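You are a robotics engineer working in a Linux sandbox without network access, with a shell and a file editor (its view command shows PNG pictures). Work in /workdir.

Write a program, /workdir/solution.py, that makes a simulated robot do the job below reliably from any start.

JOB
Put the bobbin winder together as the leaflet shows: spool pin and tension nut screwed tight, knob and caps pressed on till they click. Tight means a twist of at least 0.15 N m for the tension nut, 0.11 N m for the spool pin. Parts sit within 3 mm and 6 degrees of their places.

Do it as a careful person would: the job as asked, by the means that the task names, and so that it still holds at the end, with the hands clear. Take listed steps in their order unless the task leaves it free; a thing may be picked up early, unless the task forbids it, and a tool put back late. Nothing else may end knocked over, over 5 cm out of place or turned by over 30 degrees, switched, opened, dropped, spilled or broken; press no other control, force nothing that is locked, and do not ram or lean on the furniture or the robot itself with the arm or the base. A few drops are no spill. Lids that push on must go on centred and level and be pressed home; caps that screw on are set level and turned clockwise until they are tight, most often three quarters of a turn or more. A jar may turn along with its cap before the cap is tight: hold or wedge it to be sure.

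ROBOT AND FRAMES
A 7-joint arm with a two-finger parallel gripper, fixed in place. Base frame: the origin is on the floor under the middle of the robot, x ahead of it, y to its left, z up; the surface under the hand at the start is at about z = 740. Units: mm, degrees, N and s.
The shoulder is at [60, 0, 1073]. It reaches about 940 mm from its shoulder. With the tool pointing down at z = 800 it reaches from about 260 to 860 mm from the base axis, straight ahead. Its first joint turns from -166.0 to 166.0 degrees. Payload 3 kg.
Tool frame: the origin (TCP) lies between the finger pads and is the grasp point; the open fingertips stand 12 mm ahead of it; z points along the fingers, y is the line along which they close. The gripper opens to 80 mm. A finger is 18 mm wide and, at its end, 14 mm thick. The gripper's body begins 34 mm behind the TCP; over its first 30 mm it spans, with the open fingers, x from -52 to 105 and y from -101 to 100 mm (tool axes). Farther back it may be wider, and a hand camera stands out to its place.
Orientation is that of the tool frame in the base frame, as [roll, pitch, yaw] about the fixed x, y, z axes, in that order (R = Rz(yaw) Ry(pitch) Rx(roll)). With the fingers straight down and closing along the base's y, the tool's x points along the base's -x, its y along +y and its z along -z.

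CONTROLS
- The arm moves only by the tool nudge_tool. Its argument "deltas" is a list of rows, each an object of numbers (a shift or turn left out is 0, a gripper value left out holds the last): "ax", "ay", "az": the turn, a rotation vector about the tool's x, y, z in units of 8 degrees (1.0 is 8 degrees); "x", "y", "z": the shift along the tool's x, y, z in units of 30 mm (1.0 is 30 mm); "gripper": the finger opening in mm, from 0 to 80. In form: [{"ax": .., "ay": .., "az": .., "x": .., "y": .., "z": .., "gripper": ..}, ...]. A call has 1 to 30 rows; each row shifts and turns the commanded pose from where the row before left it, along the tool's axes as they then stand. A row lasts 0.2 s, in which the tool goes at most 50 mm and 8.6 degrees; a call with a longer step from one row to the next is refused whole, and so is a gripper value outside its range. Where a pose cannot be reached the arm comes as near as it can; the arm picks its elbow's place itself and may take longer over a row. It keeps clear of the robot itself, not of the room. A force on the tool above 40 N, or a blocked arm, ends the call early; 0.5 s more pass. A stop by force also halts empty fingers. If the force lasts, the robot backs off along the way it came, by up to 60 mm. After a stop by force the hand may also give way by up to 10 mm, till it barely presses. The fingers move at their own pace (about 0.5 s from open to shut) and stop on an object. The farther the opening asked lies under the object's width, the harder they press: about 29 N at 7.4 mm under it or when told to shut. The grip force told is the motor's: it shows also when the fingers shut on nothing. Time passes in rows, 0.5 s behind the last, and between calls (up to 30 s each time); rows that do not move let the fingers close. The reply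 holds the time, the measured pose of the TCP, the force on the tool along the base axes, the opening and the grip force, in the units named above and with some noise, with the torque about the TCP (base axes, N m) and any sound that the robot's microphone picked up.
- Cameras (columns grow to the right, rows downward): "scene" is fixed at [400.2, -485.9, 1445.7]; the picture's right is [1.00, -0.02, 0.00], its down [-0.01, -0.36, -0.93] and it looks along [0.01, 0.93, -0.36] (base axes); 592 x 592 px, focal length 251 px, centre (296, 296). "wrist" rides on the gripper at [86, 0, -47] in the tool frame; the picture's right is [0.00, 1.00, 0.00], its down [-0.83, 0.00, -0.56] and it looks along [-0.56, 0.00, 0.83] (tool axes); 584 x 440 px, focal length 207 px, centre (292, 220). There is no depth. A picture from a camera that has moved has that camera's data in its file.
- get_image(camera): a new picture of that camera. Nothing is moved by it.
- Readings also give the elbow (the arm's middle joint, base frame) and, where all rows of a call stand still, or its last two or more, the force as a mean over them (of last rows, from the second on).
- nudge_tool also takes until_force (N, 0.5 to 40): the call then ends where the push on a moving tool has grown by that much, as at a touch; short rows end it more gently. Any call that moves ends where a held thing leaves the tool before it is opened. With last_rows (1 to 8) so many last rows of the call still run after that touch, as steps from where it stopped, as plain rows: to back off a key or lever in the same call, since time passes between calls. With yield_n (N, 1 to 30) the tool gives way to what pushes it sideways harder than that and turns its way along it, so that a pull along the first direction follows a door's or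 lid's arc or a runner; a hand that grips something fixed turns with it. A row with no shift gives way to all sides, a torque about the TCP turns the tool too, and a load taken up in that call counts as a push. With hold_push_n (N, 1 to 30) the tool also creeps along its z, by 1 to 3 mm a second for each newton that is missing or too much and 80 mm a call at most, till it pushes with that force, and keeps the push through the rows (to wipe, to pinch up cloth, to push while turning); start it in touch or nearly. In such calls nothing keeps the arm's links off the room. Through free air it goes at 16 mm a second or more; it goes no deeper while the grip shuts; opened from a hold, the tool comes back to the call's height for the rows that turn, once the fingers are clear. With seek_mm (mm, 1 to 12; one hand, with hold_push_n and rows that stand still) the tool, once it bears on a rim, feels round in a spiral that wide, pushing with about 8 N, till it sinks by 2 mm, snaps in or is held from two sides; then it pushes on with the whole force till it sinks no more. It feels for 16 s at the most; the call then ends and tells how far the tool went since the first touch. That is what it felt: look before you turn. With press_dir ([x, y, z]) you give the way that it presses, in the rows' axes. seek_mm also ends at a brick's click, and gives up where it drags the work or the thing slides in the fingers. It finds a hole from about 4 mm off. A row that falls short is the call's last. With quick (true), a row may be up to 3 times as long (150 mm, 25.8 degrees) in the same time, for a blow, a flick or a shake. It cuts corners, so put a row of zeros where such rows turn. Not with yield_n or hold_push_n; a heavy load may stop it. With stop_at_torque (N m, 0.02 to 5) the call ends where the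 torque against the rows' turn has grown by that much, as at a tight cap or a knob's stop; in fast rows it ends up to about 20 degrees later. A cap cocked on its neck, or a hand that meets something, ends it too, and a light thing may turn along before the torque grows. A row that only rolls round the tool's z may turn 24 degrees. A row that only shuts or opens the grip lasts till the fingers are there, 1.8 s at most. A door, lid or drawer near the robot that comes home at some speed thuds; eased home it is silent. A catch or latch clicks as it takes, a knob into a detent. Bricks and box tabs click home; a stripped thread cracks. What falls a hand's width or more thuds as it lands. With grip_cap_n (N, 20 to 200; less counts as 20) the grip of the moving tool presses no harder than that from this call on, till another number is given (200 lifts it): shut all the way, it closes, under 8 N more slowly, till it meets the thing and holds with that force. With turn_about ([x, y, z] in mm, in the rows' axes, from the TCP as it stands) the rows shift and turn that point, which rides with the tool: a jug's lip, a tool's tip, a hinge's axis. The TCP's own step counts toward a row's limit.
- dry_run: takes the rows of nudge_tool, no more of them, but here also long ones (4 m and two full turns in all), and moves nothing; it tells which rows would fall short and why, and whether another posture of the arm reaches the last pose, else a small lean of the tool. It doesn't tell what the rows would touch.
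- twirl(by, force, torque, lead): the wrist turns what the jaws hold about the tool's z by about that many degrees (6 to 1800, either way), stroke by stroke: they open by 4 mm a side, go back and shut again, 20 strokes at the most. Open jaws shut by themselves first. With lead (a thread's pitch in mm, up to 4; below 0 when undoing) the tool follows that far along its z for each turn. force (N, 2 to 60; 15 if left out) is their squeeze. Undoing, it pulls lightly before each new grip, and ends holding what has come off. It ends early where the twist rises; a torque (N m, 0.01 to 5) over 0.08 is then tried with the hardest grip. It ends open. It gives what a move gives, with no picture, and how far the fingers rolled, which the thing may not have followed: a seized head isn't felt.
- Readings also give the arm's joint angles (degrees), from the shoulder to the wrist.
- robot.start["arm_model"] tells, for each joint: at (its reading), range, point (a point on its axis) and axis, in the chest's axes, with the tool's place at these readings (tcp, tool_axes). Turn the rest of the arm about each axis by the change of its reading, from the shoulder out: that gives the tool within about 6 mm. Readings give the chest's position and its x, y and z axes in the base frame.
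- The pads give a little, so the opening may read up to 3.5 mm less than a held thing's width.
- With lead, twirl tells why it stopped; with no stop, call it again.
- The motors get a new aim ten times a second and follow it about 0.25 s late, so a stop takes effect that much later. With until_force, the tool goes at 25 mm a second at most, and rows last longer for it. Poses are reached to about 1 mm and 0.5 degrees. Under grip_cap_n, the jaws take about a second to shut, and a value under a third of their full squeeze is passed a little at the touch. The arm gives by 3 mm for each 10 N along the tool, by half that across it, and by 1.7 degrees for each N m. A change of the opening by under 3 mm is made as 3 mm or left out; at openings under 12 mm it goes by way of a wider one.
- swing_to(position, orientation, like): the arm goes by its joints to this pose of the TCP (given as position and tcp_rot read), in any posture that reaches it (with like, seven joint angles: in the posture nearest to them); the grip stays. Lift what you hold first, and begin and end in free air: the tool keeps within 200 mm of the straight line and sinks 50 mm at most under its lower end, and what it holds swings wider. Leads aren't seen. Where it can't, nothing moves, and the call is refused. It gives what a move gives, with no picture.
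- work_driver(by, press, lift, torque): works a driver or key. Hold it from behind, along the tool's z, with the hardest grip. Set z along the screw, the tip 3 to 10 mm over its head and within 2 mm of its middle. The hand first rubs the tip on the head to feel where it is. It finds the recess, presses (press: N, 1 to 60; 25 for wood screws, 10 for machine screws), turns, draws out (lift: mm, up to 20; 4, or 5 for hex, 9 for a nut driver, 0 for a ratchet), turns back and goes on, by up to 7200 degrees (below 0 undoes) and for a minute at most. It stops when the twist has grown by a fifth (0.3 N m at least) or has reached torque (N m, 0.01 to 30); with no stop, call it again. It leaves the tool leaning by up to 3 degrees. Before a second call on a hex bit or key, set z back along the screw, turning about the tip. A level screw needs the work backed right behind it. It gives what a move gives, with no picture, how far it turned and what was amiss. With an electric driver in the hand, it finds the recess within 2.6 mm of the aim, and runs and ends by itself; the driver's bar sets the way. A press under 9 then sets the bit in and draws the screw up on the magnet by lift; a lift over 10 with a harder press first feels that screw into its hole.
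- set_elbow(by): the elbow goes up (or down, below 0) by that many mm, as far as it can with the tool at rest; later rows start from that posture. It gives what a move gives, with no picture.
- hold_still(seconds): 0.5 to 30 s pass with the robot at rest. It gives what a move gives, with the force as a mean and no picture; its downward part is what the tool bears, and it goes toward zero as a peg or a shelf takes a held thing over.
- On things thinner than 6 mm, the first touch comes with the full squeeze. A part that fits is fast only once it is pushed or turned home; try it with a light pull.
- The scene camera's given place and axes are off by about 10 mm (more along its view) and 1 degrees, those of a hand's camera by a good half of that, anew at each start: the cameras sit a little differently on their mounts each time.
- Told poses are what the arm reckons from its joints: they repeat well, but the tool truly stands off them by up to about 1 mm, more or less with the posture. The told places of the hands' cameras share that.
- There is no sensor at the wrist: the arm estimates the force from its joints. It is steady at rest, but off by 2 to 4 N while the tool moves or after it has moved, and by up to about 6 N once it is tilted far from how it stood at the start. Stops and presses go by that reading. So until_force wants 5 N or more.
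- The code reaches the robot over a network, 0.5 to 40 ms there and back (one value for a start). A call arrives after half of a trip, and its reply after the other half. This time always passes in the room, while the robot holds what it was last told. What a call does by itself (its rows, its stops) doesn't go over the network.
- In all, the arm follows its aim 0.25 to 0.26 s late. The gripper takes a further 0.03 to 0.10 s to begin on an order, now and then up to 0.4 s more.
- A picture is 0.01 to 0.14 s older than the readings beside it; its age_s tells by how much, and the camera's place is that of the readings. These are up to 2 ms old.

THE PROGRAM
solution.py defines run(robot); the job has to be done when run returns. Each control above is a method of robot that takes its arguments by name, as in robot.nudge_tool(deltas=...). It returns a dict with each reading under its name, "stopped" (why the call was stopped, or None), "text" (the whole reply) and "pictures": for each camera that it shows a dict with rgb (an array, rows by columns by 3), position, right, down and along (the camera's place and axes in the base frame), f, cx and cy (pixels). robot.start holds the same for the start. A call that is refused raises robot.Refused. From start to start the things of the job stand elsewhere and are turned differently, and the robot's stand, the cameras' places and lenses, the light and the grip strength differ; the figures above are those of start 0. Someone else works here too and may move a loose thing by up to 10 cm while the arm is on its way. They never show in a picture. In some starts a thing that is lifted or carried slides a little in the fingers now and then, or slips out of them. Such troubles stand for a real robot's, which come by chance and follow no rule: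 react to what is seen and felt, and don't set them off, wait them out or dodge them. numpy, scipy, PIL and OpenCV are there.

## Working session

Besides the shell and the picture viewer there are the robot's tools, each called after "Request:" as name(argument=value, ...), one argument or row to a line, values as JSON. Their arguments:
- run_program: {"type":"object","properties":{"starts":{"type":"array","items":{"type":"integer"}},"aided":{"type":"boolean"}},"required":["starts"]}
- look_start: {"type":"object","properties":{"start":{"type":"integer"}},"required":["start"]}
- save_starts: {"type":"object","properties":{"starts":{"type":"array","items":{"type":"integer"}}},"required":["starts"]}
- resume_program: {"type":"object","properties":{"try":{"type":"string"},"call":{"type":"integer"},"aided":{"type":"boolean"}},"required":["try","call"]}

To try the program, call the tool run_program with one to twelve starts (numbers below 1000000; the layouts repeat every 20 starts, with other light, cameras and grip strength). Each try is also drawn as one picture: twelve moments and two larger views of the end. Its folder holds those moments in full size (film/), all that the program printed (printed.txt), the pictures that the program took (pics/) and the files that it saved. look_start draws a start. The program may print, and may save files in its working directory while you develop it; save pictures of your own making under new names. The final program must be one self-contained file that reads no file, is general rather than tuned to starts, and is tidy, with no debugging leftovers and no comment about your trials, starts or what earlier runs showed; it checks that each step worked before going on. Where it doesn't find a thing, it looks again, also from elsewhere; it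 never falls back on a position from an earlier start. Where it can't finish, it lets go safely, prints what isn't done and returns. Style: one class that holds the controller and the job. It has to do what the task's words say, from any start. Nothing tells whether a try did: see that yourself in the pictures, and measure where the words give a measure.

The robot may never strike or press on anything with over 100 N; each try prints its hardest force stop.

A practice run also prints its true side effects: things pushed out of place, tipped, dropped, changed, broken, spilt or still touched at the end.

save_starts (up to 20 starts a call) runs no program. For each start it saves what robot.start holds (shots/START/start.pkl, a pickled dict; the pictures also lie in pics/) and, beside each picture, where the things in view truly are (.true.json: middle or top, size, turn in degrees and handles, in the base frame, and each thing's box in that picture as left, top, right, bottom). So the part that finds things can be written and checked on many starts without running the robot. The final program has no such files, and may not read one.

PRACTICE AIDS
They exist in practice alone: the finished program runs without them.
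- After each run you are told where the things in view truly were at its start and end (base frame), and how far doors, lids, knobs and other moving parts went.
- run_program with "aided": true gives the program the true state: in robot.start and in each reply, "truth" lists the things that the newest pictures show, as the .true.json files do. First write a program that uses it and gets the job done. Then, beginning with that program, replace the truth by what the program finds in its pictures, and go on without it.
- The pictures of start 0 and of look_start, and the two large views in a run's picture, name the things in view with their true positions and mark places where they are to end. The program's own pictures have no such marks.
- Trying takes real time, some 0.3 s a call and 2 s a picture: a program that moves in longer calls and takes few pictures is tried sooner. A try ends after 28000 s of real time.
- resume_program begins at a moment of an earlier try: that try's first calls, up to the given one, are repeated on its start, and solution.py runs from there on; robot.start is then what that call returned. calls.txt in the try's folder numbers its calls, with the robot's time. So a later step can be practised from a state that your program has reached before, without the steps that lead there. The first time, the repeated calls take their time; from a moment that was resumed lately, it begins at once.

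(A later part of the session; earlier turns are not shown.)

```bash
cd /workdir && ls && ls src dev && wc -l src/* && cat build.sh && cat src/a_geom.py src/b_model.py
```

```text
build.sh
dev
old
pics
runs
shots
solution.py
src
start0
tab.py
v
dev:
ba0.py
ba1.py
basic.py
cal1.py
chk.py
col.py
debug.py
det.py
exp.py
hand.py
kit0.py
lay.py
leaf.py
lib.py
met.py
met1.py
met2.py
mont.py
plan.py
proto1.py
show.py
survey0.py
t1.py
t2.py
t3.py
t4.py
t5.py
t6.py
t7.py
t8.py
t9.py
wbase.py

src:
a_geom.py
b_model.py
c_calib.py
d_fit.py
f_room.py
g_find.py
h_plan.py
i_job.py
  112 src/a_geom.py
  141 src/b_model.py
  125 src/c_calib.py
  123 src/d_fit.py
   48 src/f_room.py
  251 src/g_find.py
   81 src/h_plan.py
  538 src/i_job.py
 1419 total
#!/bin/sh
cd /workdir
if [ "$1" = final ]; then cat src/*.py > solution.py; else cat src/*.py dev/debug.py $1 > solution.py; fi
python3 -c "import ast;ast.parse(open('solution.py').read())" && wc -l solution.py
"""Assembles the bobbin winder in the leaflet's order, guided by the wrist camera and by touch."""
from functools import cache
from itertools import product
from types import SimpleNamespace

import cv2
import numpy as np
from scipy.optimize import least_squares
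from scipy.spatial.transform import Rotation

# ---------------------------------------------------------------------------- geometry

UP = np.array([0.0, 0.0, 1.0])
DOWN = np.diag([-1.0, 1.0, -1.0])


def vec(*values):
    return np.array(values, float)


def unit(v):
    return v / np.maximum(np.linalg.norm(v, axis=-1, keepdims=True), 1e-9)


def spun(rotation_vector):
    return Rotation.from_rotvec(rotation_vector, degrees=True).as_matrix()


def spin_of(axes):
    return Rotation.from_matrix(axes).as_rotvec(degrees=True)


def turn(axis, degrees):
    return spun(unit(np.asarray(axis, float)) * degrees)


def heading(v):
    return np.degrees(np.arctan2(v[1], v[0]))


def wrap(degrees):
    return (degrees + 180.0) % 360.0 - 180.0


def angle_between(a, b):
    return np.degrees(np.arccos(np.clip(a @ b, -1.0, 1.0)))


def upright_to(axis):
    """The shortest turn that takes the vertical to axis."""
    return turn(np.cross(UP, axis) + (1e-9, 0, 0), angle_between(UP, axis))


def pose(origin, axes=np.eye(3)):
    return SimpleNamespace(origin=np.array(origin, float), axes=axes)


def place(frame, points):
    """Points given in a frame, in the frame's parent."""
    return frame.origin + np.asarray(points) @ frame.axes.T


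def within(frame, points):
    """Points given in a frame's parent, in the frame."""
    return (np.asarray(points) - frame.origin) @ frame.axes


def compose(frame, inner):
    """A pose given in a frame, in the frame's parent."""
    return pose(place(frame, inner.origin), frame.axes @ inner.axes)


def relative(frame, outer):
    """A pose given in a frame's parent, in the frame."""
    return pose(within(frame, outer.origin), frame.axes.T @ outer.axes)


def inverse(frame):
    return relative(frame, pose((0, 0, 0)))


def raised(at, by):
    return pose(at.origin + UP * by, at.axes)


def tilt_of(at):
    return angle_between(UP, at.axes[:, 2])


def grid(*axes):
    return np.stack(np.meshgrid(*axes, indexing="ij"), -1)


def project(view, points):
    """Pixel coordinates of points; what lies behind the camera lands far outside the picture."""
    q = (points - view.eye) @ view.axes
    pixels = view.f * q[..., :2] / np.maximum(q[..., 2:], 1.0) + view.centre
    return np.where(q[..., 2:] > 1.0, pixels, -1e4)


def sample(image, pixels, method=cv2.INTER_LINEAR):
    """Image values at an array of pixel coordinates; zero outside the picture."""
    flat = pixels.reshape(-1, 2).astype(np.float32)
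    count = len(flat)
    padded = np.pad(flat, ((0, 1024 - count % 1024), (0, 0))).reshape(-1, 1024, 2)
    values = cv2.remap(image, padded, None, method)
    return values.reshape(-1, *image.shape[2:])[:count].reshape(*pixels.shape[:-1], *image.shape[2:])


def ramp(x, low, high):
    """Rises from 0 at low to 1 at high."""
    return np.clip((x - low) / (high - low), 0.0, 1.0)


# ---------------------------------------------------------------------------- the kit
# Kit frame: origin on the board under the middle of the winder's base plate,
# x along the plate (to the right when facing the leaflet), y toward the leaflet, z up.

BOARD_Z = 748.0
TABLE = -8.0
PLATE = 20.0
PLATE_HALF = vec(110, 55)
PLATE_CORNER = 16.5
PLATE_FILLET = 4.0
MAT = ((-277, -161), (277, 168))
TABLE_BOX = ((-2000, -2000, -500), (2000, 2000, TABLE))
BOARD_BOX = ((-245, -105, -50), (245, 355, 0))
PLATE_BOX = ((-110, -55, -50), (110, 55, PLATE))
RAIL_BOX = ((-63, 101, -50), (102, 109, 10))
NEIGHBOUR_BOXES = (((-900, -140, -50), (-362, 400, 45)), ((325, -100, -50), (900, 400, 40)))
FLAT_THINGS = np.array([TABLE_BOX, BOARD_BOX, PLATE_BOX, RAIL_BOX, *NEIGHBOUR_BOXES], float)
LEAFLET = pose((0, 152.5, 4), turn((1, 0, 0), 60))
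LEAFLET_SIZE = vec(420, 302)
SLOPING_THINGS = np.array([((-212, -3, -150), (212, 305, 0)), ((-900, 0, -200), (-370, 330, -40))], float)


def shape(*profile, **traits):
    """A solid of revolution. Its profile runs from bottom to top as (radius, height) pairs."""
    profile = np.array(profile, float)
    traits = dict(at=vec(0, 0, 0), extras=(), reversible=False) | traits
    return SimpleNamespace(profile=profile, radius=profile[:, 0].max(), height=profile[:, 1].max(), **traits)


AXLE = shape((0, 0), (10.9, 0), (10.9, 3.8), (5, 3.8), (5, 37), (4, 38), (0, 38), at=vec(60, 0, PLATE))
SPINDLE_POST = shape((0, 0), (6.5, 0), (6.5, 3.8), (3, 3.8), (3, 21), (2, 22), (0, 22), at=vec(2.8, 0, PLATE))
TENSION_POST = shape((0, 0), (8, 0), (8, 23.7), (3, 23.7), (3, 61), (2, 62), (0, 62), at=vec(-40, -25, PLATE))
STUD = shape((0, 0), (3, 0), (3, 9.8), (2.2, 10.5), (0, 10.5), at=vec(-80, 20, PLATE))
POSTS = (AXLE, SPINDLE_POST, TENSION_POST, STUD)
CRANK_PIN = shape((0, 0), (3, 0), (3, 13), (2, 14), (0, 14), at=vec(34, 0, 12))
PEGS = [shape((0, 0), (3, 0), (3, 7), (0, 7), at=vec(x, y, 0))
        for x, y in ((-105, 105), (-165, 80), (160, 0), (160, -65))]

# The parts, the most distinctive first. rests: the tilts at which one lies still on a flat top. The pads take it
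# between the heights of band, where it is girth wide; from above, with the TCP at the height grip.
PARTS = {
    "drive wheel": shape(
        (0, 12), (5.2, 12), (5.2, 0), (45, 0), (45, 12), (13, 12), (13, 25), (5.2, 25), (5.2, 13), (0, 13),
        extras=(CRANK_PIN,), colour="white", rests=(0,), band=(13, 25), girth=26, grip=25.5),
    "spool felt": shape(
        (0, 2), (3.3, 2), (3.3, 0), (20, 0), (20, 5), (3.3, 5), (3.3, 2.5), (0, 2.5),
        reversible=True, colour="red", rests=(0,), band=(0, 5), girth=40, grip=12.5),
    "spool": shape(
        (0, 20), (4.4, 20), (4.4, 0), (16, 0), (16, 3), (15.1, 3), (15.1, 42), (16, 42), (16, 45), (4.4, 45),
        (4.4, 25), (0, 25),
        reversible=True, colour="orange with white", rests=(0, 90), band=(12, 45), girth=32, grip=36),
    "crank knob": shape(
        (0, 14), (3.2, 14), (3.2, 0), (6.8, 0), (6.8, 15.4), (9.3, 19.7), (9.3, 30.2), (8.5, 32.2), (6.5, 33), (0, 33),
        colour="red", rests=(0, 83), band=(20, 31), girth=18.6, grip=28),
    "winder spindle": shape(
        (0, 18), (3.3, 18), (3.3, 0), (12, 0), (12, 12), (7.9, 12), (7.9, 25.6), (3, 25.6), (3, 39), (2, 40), (0, 40),
        colour="brass or black", rests=(0, 90, 107), band=(13, 25.6), girth=16, grip=25.5),
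    "tension nut": shape(
        (0, 7), (3.2, 7), (3.2, 0), (8, 0), (8, 4), (12.2, 4), (12.2, 14), (3.2, 14), (3.2, 8), (0, 8),
        colour="brass", rests=(0, 90), band=(4, 14), girth=25, grip=14),
    "hub cap": shape(
        (0, 10), (5.2, 10), (5.2, 0), (10.9, 0), (10.9, 9.8), (10.7, 10), (10.9, 10.4), (10.9, 12.6), (10.5, 13.7),
        (0, 14),
        colour="black", rests=(0, 90), band=(0, 13), girth=22, grip=14),
    "spool cap": shape(
        (0, 10), (3.2, 10), (3.2, 0), (11.9, 0), (11.9, 9.8), (11.7, 10), (11.9, 10.4), (11.9, 12.6), (11.5, 13.7),
        (0, 14),
        colour="white", rests=(0, 90), band=(0, 13), girth=24, grip=14),
    "spool pin": shape(
        (0, 10), (3.2, 10), (3.2, 0), (9.8, 0), (10.9, 1.1), (10.9, 15.3), (9.8, 16.4), (3, 16.4), (3, 75), (2, 76),
        (0, 76),
        colour="grey", rests=(0, 98), band=(24, 66), girth=6, grip=50),
    "bobbin": shape(
        (0, 5), (3.3, 5), (3.3, 0), (12.6, 0), (12.6, 0.8), (4.4, 0.8), (4.4, 10.2), (12.6, 10.2), (12.6, 11),
        (3.3, 11), (3.3, 6), (0, 6),
        reversible=True, colour="grey", rests=(0, 90), band=(0, 11), girth=25, grip=13.5),
    "tension disc": shape(
        (0, 0), (13, 0), (13, 1.5), (7, 3.5), (3.3, 3.5), (3.3, 0.5), (0, 0.5),
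        reversible=True, colour="grey", rests=(0,), band=(0, 2), girth=26, grip=12),
    "tension spring": shape(
        (0, 7), (4.8, 7), (4.8, 0), (6.3, 0), (6.3, 14.7), (4.8, 14.7), (4.8, 8), (0, 8),
        reversible=True, colour="grey", rests=(0, 90), band=(0, 14.5), girth=12.6, grip=14),
}


def leaflet_step(name, post, entry, seat, rest=None, finish=None):
    """Heights over the plate of a part's bottom: where it meets its post, where it ends, where it is let go."""
    return SimpleNamespace(name=name, part=PARTS[name], post=post, entry=entry, seat=seat, rest=rest or seat,
                           finish=finish)


STEPS = (
    leaflet_step("drive wheel", AXLE, 38, 3.8),
    leaflet_step("hub cap", AXLE, 38, 28.8, 30.8, "press"),
    leaflet_step("winder spindle", SPINDLE_POST, 22, 3.8),
    leaflet_step("bobbin", SPINDLE_POST, 43.8, 29.4),
    leaflet_step("crank knob", CRANK_PIN, 29.8, 15.8, 17.8, "press"),
    leaflet_step("tension disc", TENSION_POST, 62, 23.7),
    leaflet_step("tension disc", TENSION_POST, 62, 27.2),
    leaflet_step("tension spring", TENSION_POST, 62, 30.7),
    leaflet_step("tension nut", TENSION_POST, 62, 45.7, 50.9, "screw by the rim"),
    leaflet_step("spool pin", STUD, 10.5, 0, 6, "screw by the shaft"),
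    leaflet_step("spool felt", STUD, 76, 16.4, 34),
    leaflet_step("spool", STUD, 76, 21.4),
    leaflet_step("spool cap", STUD, 76, 66.4, 68.4, "press"),
)

# ---------------------------------------------------------------------------- the hand

CAMERA = vec(86, 0, -47)
FINGERTIP = 12.0
FINGER_BOXES = 6
CORNERS = grid(*[[0, 1]] * 3).reshape(8, 3)


def hand_axes(yaw, lean=0.0):
    """Tool axes with the camera facing along yaw; a positive lean swings the fingertips that way."""
    return turn(UP, yaw) @ turn((0, -1, 0), lean) @ DOWN


def yaw_of(tool):
    """The way that the camera would face if the hand swung back to straight down."""
    return heading(-upright_to(-tool.axes[:, 2]).T @ tool.axes[:, 0])


def hand_boxes(width):
    """The hand as boxes in the tool frame: rows of lowest and highest corners, the fingers first."""
    w = width / 2
    finger = [((-9, w, -6), (9, w + 14.5, FINGERTIP)),
              ((-10, w + 7, -15), (10, w + 21, -6)),
              ((-10.5, w + 11, -34), (10.5, w + 27, -15))]
    other = [((a[0], -b[1], a[2]), (b[0], -a[1], b[2])) for a, b in finger]
    body = [((-19, -101, -45), (19, 101, -34)),
            ((-35, -104, -128), (35, 104, -45)),
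            ((-52, -17, -80), (-28, 17, -44)),
            ((70, -18, -82), (105, 18, -45)),
            ((30, -27, -100), (80, 27, -50)),
            ((-55, -55, -290), (55, 55, -128))]
    return np.array(finger + other + body, float)
```

```bash
cd /workdir && cat src/f_room.py src/h_plan.py src/i_job.py
```

```text
# ---------------------------------------------------------------------------- room for the hand

ROOM_ENOUGH = 25.0


def box_gaps(points, boxes):
    """How far each point (columns) lies outside each box (rows), along the axis where that is most."""
    low, high, points = boxes[:, 0, :, None], boxes[:, 1, :, None], np.ascontiguousarray(points.T)
    return np.maximum(low - points, points - high).max(1)


def box_edges(box, spacing):
    lines = [np.linspace(low, high, int((high - low) / spacing) + 2) for low, high in np.transpose(box)]
    edges = [grid(*[line if k == along else line[[0, -1]] for k, line in enumerate(lines)]) for along in range(3)]
    return np.concatenate([edge.reshape(-1, 3) for edge in edges])


def skin(solid, spacing=3.0):
    """Points over the surface of a solid of revolution and what is fixed to it."""
    rings = np.concatenate([np.linspace(a, b, int(np.linalg.norm(b - a) / (2 * spacing)) + 1, endpoint=False)
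                            for a, b in zip(solid.profile, solid.profile[1:])])
    points = [(r * np.cos(a), r * np.sin(a), h) for r, h in rings
              for a in np.linspace(0, 2 * np.pi, int(2 * np.pi * r / spacing) + 1, endpoint=False)]
    return np.concatenate([points + solid.at] + [skin(extra, spacing) for extra in solid.extras])


SKINS = {name: skin(part) for name, part in PARTS.items()}
POST_SKINS = np.concatenate([skin(post) for post in POSTS])
FIXED_EDGES = np.concatenate([box_edges(box, 4) for box in (BOARD_BOX, PLATE_BOX, RAIL_BOX, *NEIGHBOUR_BOXES)]
                             + [place(LEAFLET, box_edges(box, 8)) for box in SLOPING_THINGS]
                             + [skin(peg) for peg in PEGS])
FIXED_EDGES = FIXED_EDGES[((FIXED_EDGES > (-520, -240, -1)) & (FIXED_EDGES < (520, 360, 400))).all(1)]


def hand_room(tool, boxes, things):
    """Free room (mm) at a tool pose: of the fingers from what is fixed, of the fingers from the points
    of things, and of the other boxes from both."""
    corners = place(tool, boxes[:, CORNERS, range(3)].reshape(-1, 3))
    fixed = np.minimum(box_gaps(corners, FLAT_THINGS).min(0), box_gaps(within(LEAFLET, corners), SLOPING_THINGS).min(0))
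    bounds = np.array([[boxes[:, 0].min(0), boxes[:, 1].max(0)]])
    rooms = []
    for points in (FIXED_EDGES, things):
        points = within(tool, points)
        rooms.append(box_gaps(points[box_gaps(points, bounds)[0] < ROOM_ENOUGH], boxes).min(1, initial=ROOM_ENOUGH))
    fixed, loose = np.minimum(fixed.reshape(-1, 8).min(1), rooms[0]), rooms[1]
    return vec(fixed[:FINGER_BOXES].min(), loose[:FINGER_BOXES].min(), np.minimum(fixed, loose)[FINGER_BOXES:].min())


# ---------------------------------------------------------------------------- ways to hold a part


def crowding(room):
    """The cost of little room (as hand_room tells it); infinite where the hand would strike."""
    return np.exp(-room / (1, 3, 8)) @ (0.3, 1, 2) if (room > (-1, 0.8, 3)).all() else np.inf


def withdrawn(tool, by):
    """A tool pose moved upward, as steeply as it can go without the pads closing in on what is between them."""
    return pose(tool.origin + by * unit(UP - tool.axes[:, 1] * tool.axes[2, 1]), tool.axes)


def way_in_cost(tool, width, things):
    """The cost of a tool pose and of the way down to it."""
    boxes = hand_boxes(width)
    cost = crowding(hand_room(tool, boxes, things))
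    for by in (12, 30) if cost < np.inf else ():
        cost = max(cost, crowding(hand_room(withdrawn(tool, by), boxes, things)))
    return cost + ((180 - tilt_of(tool)) / 70) ** 4


def laid(part, middle, way, tilt):
    """The pose of a part with its top tilted toward a heading. Its x axis is the one that dips."""
    axes = turn(UP, way) @ turn((0, 1, 0), tilt)
    return pose(middle - axes[:, 2] * part.height / 2, axes)


def readings(seen):
    """The poses that a sighting stands for, as far as the part's symmetry leaves a choice."""
    part, tilt, way = PARTS[seen.name], tilt_of(seen.at), heading(seen.at.axes[:, 2])
    if part.extras:
        return [seen.at]
    if part.reversible:
        leanings = [(way, tilt)] * bool(tilt < 125) + [(way + 180, 180 - tilt)] * bool(tilt > 55)
    else:
        leanings = [(way, tilt)] if tilt < 175 else [(way, tilt) for way in range(0, 360, 45)]
    return [laid(part, middle_of(seen), *leaning) for leaning in leanings]


def holds_from_above(part, at):
    """(cost, tool pose) of the holds along a part's axis."""
    return [(0.0, compose(at, pose(UP * part.grip, hand_axes(yaw)))) for yaw in range(0, 360, 10)]


def holds_across(part, at, slants):
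    """(cost, tool pose) of the holds across a fallen part, with the hand at these angles to its axis."""
    (low, high), holds = part.band, []
    band = place(at, UP * np.linspace(low, high, 40)[:, None])
    tips = grid((-9, 9), np.array([-20, -10, 0, 10, 20]) * (1 + part.girth / 40), (-6, FINGERTIP)).reshape(-1, 3)
    for slant, back, height in product(slants, (0, 1), np.linspace(low, high, 5)):
        axes = at.axes @ (hand_axes(180, -slant) if back else hand_axes(0, slant))
        tool = pose(place(at, UP * height) - 3 * axes[:, 2], axes)
        corners = place(tool, tips)
        tool = raised(tool, max((ground(corners) + 1.3 - corners[:, 2]).max(), 0))
        x, _, z = within(tool, band).T
        length = ((abs(x) < 8.7) & (z > -5.7) & (z < FINGERTIP - 0.3)).mean() * (high - low)
        if length > 4:
            holds.append((0.3 + 3 * np.exp(-length / 6) + 0.005 * height, tool))
    return holds


def holds_for_post(part, at):
    """The holds in which a part can be turned upright: a fallen one by a hand that leans first one way, then the other."""
    tilt = tilt_of(at)
    return ((holds_from_above(part, at) if tilt < 55 else [])
            + (holds_across(part, at, np.arange(max(tilt - 54, 10), min(tilt, 67), 4)) if tilt > 25 else []))


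def open_spots(things, count):
    """The spots of the board that lie farthest from everything."""
    spots = grid(np.arange(-220, 221, 20.0), np.arange(-80, 121, 20.0), [0.0]).reshape(-1, 3)
    points = np.r_[things, FIXED_EDGES[abs(FIXED_EDGES[:, 2]) < 30]] * (1, 1, 0)
    room = np.array([np.linalg.norm(points - spot, axis=1).min() for spot in spots]) * (ground(spots) == 0)
    chosen = []
    for _ in range(count):
        chosen.append(spots[room.argmax()])
        room[np.linalg.norm(spots - chosen[-1], axis=1) < 35] = 0
    return np.array(chosen)


# ---------------------------------------------------------------------------- the controller and the job

ATTEMPTS = 6
STILL = {"x": 0.0}
CALIBRATION_POSES = (((0, 110, 200), 90, 22), ((-90, 110, 185), 40, 10), ((-50, 125, 215), 0, 0),
                     ((0, 100, 235), 90, -20), ((50, 125, 215), 180, 0), ((90, 110, 185), 140, 10),
                     ((0, 110, 160), 90, 0), ((60, -10, 150), 90, 0), ((-60, -10, 150), 90, 0))
SURVEY_SPOTS = ((-120, 45), (-240, 45), (-240, -85), (-120, -85), (0, -85), (120, -85), (240, -85), (240, 45),
                (120, 45), (0, 45))


class WinderAssembly:
    """Finds the kit and its parts, and fits them one by one. A RuntimeError is a mishap worth another attempt."""

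    def __init__(self, robot):
        self.robot = robot
        self.kit = pose((0, 0, 0))  # the kit frame in the robot's frame; all other poses are in the kit frame
        self.plate = pose((0, 0, 0))
        self.crank = 0.0  # the wheel's turn on the plate
        self.loose, self.fitted = [], []  # sightings of parts; steps whose parts are on their posts
        self.held = self.taken_from = self.wood = None
        self.clicked = False
        self.note(robot.start)
        view = make_view(robot.start["pictures"]["wrist"], self.kit)
        self.mount = np.r_[(view.eye - self.tool.origin) @ view.axes, 0, 0, 0]

    # ---- moving

    def note(self, reply):
        self.reply, self.width = reply, reply["width"]
        axes = Rotation.from_euler("xyz", reply["tcp_rot"], degrees=True).as_matrix()
        self.tool = relative(self.kit, pose(reply["position"], axes))
        self.clicked |= "click" in reply["text"]
        return reply["stopped"]

    def rows(self, way, pace, turn_pace=8.0):
        """Rows for nudge_tool that lead through the poses in straight lines."""
        rows, last = [], self.tool
        for goal in way:
            start, leg = last, relative(last, goal)
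            spin = spin_of(leg.axes)
            count = int(max(np.linalg.norm(leg.origin) / pace, np.linalg.norm(spin) / turn_pace)) + 1
            for share in np.arange(1, count + 1) / count:
                at = compose(start, pose(leg.origin * share, spun(spin * share)))
                row, last = relative(last, at), at
                rows.append(dict(zip(("x", "y", "z", "ax", "ay", "az"),
                                     np.r_[row.origin / 30, spin_of(row.axes) / 8].tolist())))
        return rows

    def nudge(self, rows, **options):
        """Runs rows, and tells why they were stopped if they were."""
        for first in range(0, len(rows), 30):
            stopped = self.note(self.robot.nudge_tool(deltas=rows[first:first + 30], **options))
            if self.held and self.width < PARTS[self.held.name].girth * 0.8 - 1:
                raise RuntimeError(f"the {self.held.name} has slipped in the fingers")
            if stopped:
                return stopped

    def glide(self, *way, pace=40):
        """Moves through free air."""
        stopped = self.nudge(self.rows(way, pace))
        error = relative(self.tool, way[-1])
        if stopped or np.linalg.norm(error.origin) > 10 or np.linalg.norm(spin_of(error.axes)) > 5:
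            raise RuntimeError(f"the arm fell short of its aim ({stopped or 'out of reach'})")

    def feel(self, goal, force=7, pace=1.0):
        """Moves to a pose unless something is in the way, and tells whether it got there."""
        for _ in range(5):
            before = self.tool.origin
            if not self.nudge(self.rows([goal], pace), until_force=force):
                return True
            if np.linalg.norm(self.tool.origin - before) < 0.7:
                break
        return False

    def settle(self, goal):
        """Takes out what is left of the error at a pose."""
        for _ in range(4):
            error = relative(self.tool, goal)
            if abs(error.origin).max() < 0.35 and abs(spin_of(error.axes)).max() < 0.4:
                return
            self.glide(compose(self.tool, pose(error.origin * 0.7, error.axes)))

    def grip(self, width):
        if abs(self.width - width) > 1.5:
            self.note(self.robot.nudge_tool(deltas=[{"gripper": float(width)}, STILL]))

    def bearing(self, tool):
        """The direction in which a tool pose lies from the robot."""
        return heading(tool.origin - inverse(self.kit).origin)

    def wrist_cost(self, tool):
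        """Grows steeply toward the ends of the wrist's turn."""
        off_middle = abs(wrap(yaw_of(tool) - self.bearing(tool) - 45))
        return 0.1 * (off_middle / 150) ** 2 + (max(off_middle - 135, 0) / 20) ** 2

    def crossing(self, goal, height, count=12):
        """Poses from over the tool to over goal, no lower than height, turning the way that the wrist allows."""
        ends = []
        for tool, about in ((self.tool, -self.reply["joint angles"][6]), (goal, 45)):
            about += self.bearing(tool)
            swing = spin_of(upright_to(-tool.axes[:, 2]))
            ends.append(np.r_[tool.origin[:2], max(tool.origin[2], height), about + wrap(yaw_of(tool) - about), swing])
        return [pose(p[:3], spun(p[4:]) @ hand_axes(p[3])) for p in np.linspace(*ends, count)]

    def free_crossing(self, goal):
        """The lowest crossing that keeps the hand, and what it holds, clear of everything."""
        boxes, things = self.boxes(), self.obstacles()
        for height in range(60, 260, 15):
            way = self.crossing(goal, height, 24)
            if all(hand_room(tool, boxes, things).min() > 12 for tool in way):
                break
        return way

    def travel(self, goal):
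        """Goes up, across and down to a pose."""
        way = self.free_crossing(goal)
        for leg in (way[:1], way[2::3], [goal]):
            move = relative(self.tool, leg[-1])
            if np.linalg.norm(move.origin) + np.linalg.norm(spin_of(move.axes)) > 1.5:
                self.glide(*leg, pace=30 if self.held else 45)

    def first_in_reach(self, options, limit=np.inf):
        """Of (cost, tool poses, ...) options under a limit, the cheapest whose poses the arm reaches from above."""
        refused = []
        for option in sorted((option for option in options if option[0] < limit), key=lambda option: option[0]):
            turns = np.array([tool.axes for tool in option[1]])
            if all(abs(turns - other).max() > 0.12 for other in refused):
                ways = [self.crossing(tool, 130, 6) + [tool] for tool in option[1]]
                if not any("would fall short" in self.robot.dry_run(deltas=self.rows(way, 400, 90)) for way in ways):
                    return option
                refused.append(turns)

    def best_of(self, options):
        option = self.first_in_reach(options)
        if not option:
            raise RuntimeError("there is no room for the hand")
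        return option[1:]

    # ---- what stands where

    def seat_of(self, step):
        """The pose on the plate in which a step's part ends."""
        wheel = pose(AXLE.at, turn(UP, self.crank))
        foot = place(wheel, CRANK_PIN.at * (1, 1, 0)) if step.post is CRANK_PIN else step.post.at
        return pose(foot + UP * step.seat, wheel.axes)

    def over_seat(self, step, height):
        """The pose of a step's part on its post, with its bottom at a height over the plate."""
        return raised(compose(self.plate, self.seat_of(step)), height - step.seat)

    def solids(self):
        """The posts and the fitted parts, as they stand on the plate."""
        stack = [(step.part, self.seat_of(step).origin) for step in self.fitted]
        stack += [(CRANK_PIN, place(self.seat_of(STEPS[0]), CRANK_PIN.at))] * bool(self.fitted)
        return [*POSTS, *(shape(*solid.profile, at=at) for solid, at in stack)]

    def fitted_parts(self):
        return [thing(step.name, self.over_seat(step, step.seat)) for step in self.fitted]

    def obstacles(self, but=None):
        """Points on the posts and on the parts that are not in the hand."""
        parts = self.fitted_parts() + [seen for seen in self.loose if seen is not but]
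        return np.concatenate([place(self.plate, POST_SKINS), *map(points_of, parts)])

    def boxes(self):
        """The hand as it is now, with what it holds."""
        if not self.held:
            return hand_boxes(self.width)
        points = points_of(self.held)
        return np.r_[hand_boxes(self.width), [[points.min(0), points.max(0)]]]

    # ---- looking

    def look(self):
        picture = self.robot.get_image(camera="wrist")["pictures"]["wrist"]
< truncated lines 308-376 >
..., self.plate, views, UP * PLATE,
                                     (3, 3, 0.5, 0.001, 0.001, 2), (8, 5, 3, 2, 1.5, 1.25), 1.2)
        if support < 0.2:
            raise RuntimeError("the plate is not where it was")
        self.plate = plate
        if self.fitted and STEPS[4] not in self.fitted:
            wheel, support = find_crank(self.over_seat(STEPS[0], STEPS[0].seat), views, (0, 8, -8, 16, -16))
            if support > 0.4:
                self.crank = heading(within(self.plate, place(wheel, CRANK_PIN.at)) - AXLE.at)

    def follow_held(self, view):
        """Keeps track of the held part, which may slide in the fingers."""
        near = SimpleNamespace(**vars(view) | {"clear": clear_of_hand(view, 0)})
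        guess = compose(self.tool, self.held.at)
        at, support = fit_outline(outline_of([PARTS[self.held.name]]), guess, [near], within(guess, self.tool.origin),
                                  (3, 1, 3, 0.3, 5, 0.01), (6, 4, 3, 2, 1.5, 1.25, 1.25), frame=self.tool.axes)
        if support > 0.5 and np.linalg.norm(at.origin - guess.origin) > 2:
            self.held.at = relative(self.tool, at)

    def gap_under(self, step):
        """How far a step's part stands over its seat, by near views; None if they do not show it on its post."""
        self.grip(80)
        top = place(self.over_seat(step, step.seat), UP * step.part.height)
        views = [self.look_at(top, yaw_of(self.tool), 86)]
        views.append(self.look_at(top - UP * 20, yaw_of(self.tool), 125))
        self.follow_plate(views)
        fits = [refit(thing(step.name, self.over_seat(step, height)), views, (1, 1, 2, 1, 1, 0.01))
                for height in np.arange(step.seat, step.rest + 4, 3)]
        best = max(fits, key=lambda fit: fit.score)
        return best.at.origin[2] - self.over_seat(step, step.seat).origin[2] if best.score > 0.4 else None

    # ---- fetching a part and putting it on its post

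    def cost_of(self, tool, width, things):
        return way_in_cost(tool, width, things) + self.wrist_cost(tool)

    def seatings(self, step, held, things):
        """(cost, [tool pose]) options for bringing a part, held like that, down on its post."""
        target = self.over_seat(step, step.rest + (3 if abs(held.axes[2, 2]) < 0.98 else 1))
        tools = [compose(pose(target.origin, target.axes @ turn(UP, spin)), inverse(held))
                 for spin in ((0,) if step.part.extras else range(0, 360, 10))]
        return [(self.cost_of(tool, step.part.girth + 10, things), [tool]) for tool in tools]

    def grasps(self, seen, holds):
        """(cost, [tool pose], part pose, opening) options for taking a part, cheapest first."""
        part, things = PARTS[seen.name], self.obstacles()
        options = [(cost + extra + self.cost_of(tool, part.girth + play, things), [tool], at, part.girth + play)
                   for at in readings(seen) for cost, tool in holds(part, at) for play, extra in ((12, 0), (7, 0.3))]
        return sorted((option for option in options if option[0] < np.inf), key=lambda option: option[0])

    def ways_to_post(self, step, seen):
        """The grasps that lead straight to the post, each with the whole cost."""
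        things, seating_costs, options = self.obstacles(but=seen), {}, []
        for cost, way, at, width in self.grasps(seen, holds_for_post)[:150]:
            held = relative(way[0], at)
            kind = tuple(np.round(np.r_[held.axes[:, 2] * 30, held.origin[2] / 6])) + (cost,) * len(step.part.extras)
            if kind not in seating_costs:
                seating_costs[kind] = min(option[0] for option in self.seatings(step, held, things))
            options.append((cost + seating_costs[kind], way, at, width))
        return options

    def ways_to_better_spot(self, seen):
        """Grasps with a second tool pose that lays the part down where it is easier to take."""
        part, things, tilt = PARTS[seen.name], self.obstacles(but=seen), tilt_of(seen.at)
        rest = min(part.rests, key=lambda rest: abs(rest - tilt))
        release = rest + 18 if tilt > 150 else rest
        targets = []
        for spot, way in product(open_spots(things, 6), range(0, 360, 30)):
            at, dropped = [laid(part, lowered(part, spot[None], laid(part, spot, way, angle).axes[:, 2])[0], way, angle)
                           for angle in (rest, release)]
            holds = holds_across(part, at, (rest - 44,)) if rest else holds_from_above(part, at)[::4]
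            cost = min((cost + self.cost_of(tool, part.girth + 12, things) for cost, tool in holds), default=np.inf)
            targets.append((cost + np.linalg.norm(spot - seen.at.origin) / 1000, dropped))
        targets = sorted(targets, key=lambda target: target[0])[:20]

        def holds(part, at):
            slants = tilt_of(at) - np.arange(-40, 51, 10) if tilt < 150 else (132, 136, 140)
            return holds_across(part, at, slants) if tilt > 25 else holds_from_above(part, at)

        options = []
        for (cost, way, at, width), (later, target) in product(self.grasps(seen, holds)[:20], targets):
            tool = compose(target, relative(at, way[0]))
            options.append((cost + later + self.cost_of(raised(tool, 1), width, things), way + [tool], at, width))
        return options

    def measure(self, seen):
        """Puts a loose part's exact pose, from near views, in the place of its rough one."""
        others, views = [other for other in self.loose if other is not seen] + self.fitted_parts(), []
        self.grip(80)
        for swing, sideways in ((None, 15), (0, 86), (80, 86)):
            top = np.r_[middle_of(seen)[:2], points_of(seen)[:, 2].max()]
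            views.append(self.look_at(top, 90 if swing is None else yaw_of(self.tool) + swing, sideways))
            if len(views) > 1:
                exact = measure_part(seen, views, others, self.wood)
                if not exact:
                    raise RuntimeError(f"the {seen.name} is not where it was")
                seen.at = exact.at
                if tilt_of(seen.at) < 0.5:
                    break
        if PARTS[seen.name].extras:
            seen.at = find_crank(seen.at, views, range(0, 360, 8))[0]

    def take(self, seen, tool, at, width):
        """Grips a part, which has the pose at, with the tool at that pose, and lifts it."""
        part = PARTS[seen.name]
        by_touch = part.band[1] < 3
        near = withdrawn(tool, max(points_of(seen)[:, 2].max() + 18 - tool.origin[2], 15))
        self.grip(width)
        self.travel(near)
        self.settle(near)
        self.feel(withdrawn(tool, 4), pace=2.5)
        self.feel(raised(tool, -2.5 if by_touch else 0), 6, 0.5)
        if self.tool.origin[2] > tool.origin[2] + 2.5:
            raise RuntimeError(f"something is in the way of the {seen.name}")
        self.grip(0)
        if not part.girth * 0.8 - 1 < self.width < 2 * part.radius + 3:
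            raise RuntimeError(f"the fingers have missed the {seen.name}")
        held = relative(self.tool, at)
        held.origin[1:] = 0, FINGERTIP if by_touch else held.origin[2]
        held.axes = turn(np.cross(held.axes[:, 2], (0, 1, 0)), -np.degrees(held.axes[1, 2])) @ held.axes
        self.loose = [other for other in self.loose if other is not seen]
        self.held, self.taken_from = thing(seen.name, held), self.tool
        self.glide(withdrawn(self.tool, 20), pace=10)

    def set_down(self, tool):
        """Lowers the held part till it touches, with the tool at about that pose, and lets go of it."""
        self.travel(withdrawn(tool, 25))
        self.feel(withdrawn(tool, 4), pace=2.5)
        self.feel(raised(tool, -1.5), 6, 0.5)
        self.loose.append(thing(self.held.name, compose(self.tool, self.held.at)))
        self.let_go()

    def fetch(self, step):
        """Takes up the step's part in a way that suits its post, after moving it to a better spot if need be."""
        for limit in (3, 4, np.inf):
            sightings = [seen for seen in self.loose if seen.name == step.name]
            if not sightings:
                raise RuntimeError(f"the {step.name} is not to be seen")
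            seen = max(sightings, key=lambda seen: seen.score)
            self.measure(seen)
            direct = self.ways_to_post(step, seen)
            option = (self.first_in_reach(direct, limit if tilt_of(seen.at) > 25 else np.inf)
                      or self.first_in_reach(self.ways_to_better_spot(seen), limit + 3))
            way, at, width = option[1:] if option else self.best_of(direct)
            self.take(seen, way[0], at, width)
            if len(way) == 1:
                return
            self.set_down(way[1])
        raise RuntimeError(f"the {step.name} cannot be taken in a way that suits its post")

    def let_go(self):
        """Opens the fingers a little and draws them up and off."""
        self.held = None
        self.grip(min(self.width + 11, 80))
        self.glide(withdrawn(self.tool, 35), pace=15)

    def insert(self, step):
        """Slides the held part down its post and lets go of it."""
        tool = self.best_of(self.seatings(step, self.held.at, self.obstacles()))[0][0]
        upright = compose(tool, self.held.at).axes

        def carrying(height):
            return compose(pose(self.over_seat(step, height).origin, upright), inverse(self.held.at))

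        def height():
            return place(self.tool, self.held.at.origin)[2] - self.over_seat(step, 0).origin[2]

        views = [self.look_at(self.over_seat(step, step.entry).origin, yaw_of(tool), 15)]
        self.travel(carrying(step.entry + 16))
        views.append(self.look())
        self.follow_plate(views)
        self.follow_held(views[-1])
        entered = step.entry - min((step.entry - step.rest) / 2, 5)
        if self.feel(carrying(step.entry + 3), pace=2):
            self.settle(carrying(step.entry + 3))
            self.feel(carrying(step.rest - 1.5))
        if height() > entered:
            self.nudge([STILL] * 5, hold_push_n=8, seek_mm=4, press_dir=(-self.tool.axes[2]).tolist())
            self.feel(raised(self.tool, min(step.rest - 1.5 - height(), -1)))
        if height() > entered:
            raise RuntimeError(f"the {step.name} does not go on its post")
        self.let_go()

    def put_on(self, step):
        self.fetch(step)
        self.insert(step)
        self.fitted.append(step)
        if self.gap_under(step) is None:
            self.fitted.pop()
            raise RuntimeError(f"the {step.name} is not on its post")

    def recover(self, step, attempt):
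        """After a mishap: puts back what is still in the fingers, and takes stock anew."""
        if self.held and self.width > 2:
            self.set_down(self.taken_from)
        else:
            self.let_go()
        self.grip(80)
        self.survey(attempt)

    # ---- making a part fast

    def go_over(self, point, width, lean=0.0, sweep=(0,)):
        """Brings the TCP to a point on the assembly from above, with room to turn through the sweep; gives its poses."""
        things, options = self.obstacles(), []
        for yaw in range(0, 360, 10):
            way = [pose(point, hand_axes(yaw + swing, lean)) for swing in sweep]
            cost = max(self.cost_of(tool, width, things) for tool in way)
            options.append((cost + abs(wrap(yaw - yaw_of(self.tool))) / 2000, way))
        way = self.best_of(options)[0]
        self.grip(width)
        self.travel(raised(way[0], 30))
        self.settle(raised(way[0], 30))
        if not self.feel(way[0], pace=2.5):
            raise RuntimeError("something is in the way of the fingers")
        self.settle(way[0])
        return way

    def press(self, step):
        """Presses a part with the shut fingertips, harder and harder, till it clicks."""
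        top = place(self.over_seat(step, step.seat), UP * (step.part.height + FINGERTIP))
        tool = self.go_over(top + UP * 6, 0)[0]
        for force in (18, 27, 36):
            if not self.clicked:
                self.nudge(self.rows([raised(tool, -22)], 0.8), until_force=force)
        self.glide(raised(self.tool, 25), pace=15)
        if not self.clicked:
            raise RuntimeError(f"the {step.name} has not clicked")

    def run_down(self, step, force, torque):
        """Twirls a part down its thread till it stops with about that twist."""
        gap = self.gap_under(step)
        start = self.over_seat(step, step.rest if gap is None else step.seat + gap)
        self.go_over(place(start, UP * step.part.grip), step.part.girth + 12)
        for _ in range(4):
            stopped = self.note(self.robot.twirl(by=900, force=force, torque=torque, lead=1.0))
            if stopped:
                break
        self.glide(raised(self.tool, 45), pace=15)
        gap = self.gap_under(step)
        if not stopped or gap is None or gap > 1.5:
            raise RuntimeError(f"the {step.name} is not screwed down")
        return stopped

    def screw_by_rim(self, step):
        if "torque asked for" not in self.run_down(step, 20, 0.25):
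            raise RuntimeError(f"the fingers slip on the {step.name}")

    def screw_by_shaft(self, step):
        """The thin shaft slips in the pads before it is tight, so the last of the turn is given at the knurl."""
        self.run_down(step, 25, 0.07)
        way = self.go_over(place(self.over_seat(step, step.seat), UP * 16.5), 36, -47, (0, -12, -24))
        self.grip(0)
        stopped = self.nudge(self.rows(way[1:], 5, 1.5), stop_at_torque=0.25)
        self.let_go()
        if not stopped:
            raise RuntimeError(f"the {step.name} has not come tight")

    # ---- the job

    def persist(self, action, step, recover):
        """Tries an action till it works, recovering after each mishap."""
        for attempt in range(ATTEMPTS):
            try:
                if attempt:
                    recover(step, attempt)
                return action(step)
            except (RuntimeError, self.robot.Refused) as mishap:
                print(f"{step.name}: {mishap}")
        raise RuntimeError(f"no way was found to fit the {step.name}")

    def assemble(self):
        finishes = {"press": self.press, "screw by the rim": self.screw_by_rim, "screw by the shaft": self.screw_by_shaft}
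        done = 0
        try:
            self.find_kit()
            self.calibrate()
            self.survey()
            for step in STEPS:
                self.clicked = False
                self.persist(self.put_on, step, self.recover)
                if step.finish:
                    self.persist(finishes[step.finish], step, lambda *_: self.let_go())
                done += 1
            self.travel(pose((0, -60, 220), hand_axes(90)))
            print("The bobbin winder is assembled.")
        except (RuntimeError, self.robot.Refused) as failure:
            print(f"Stopped: {failure}. Not done: {', '.join(step.name for step in STEPS[done:])}.")


def run(robot):
    WinderAssembly(robot).assemble()
```

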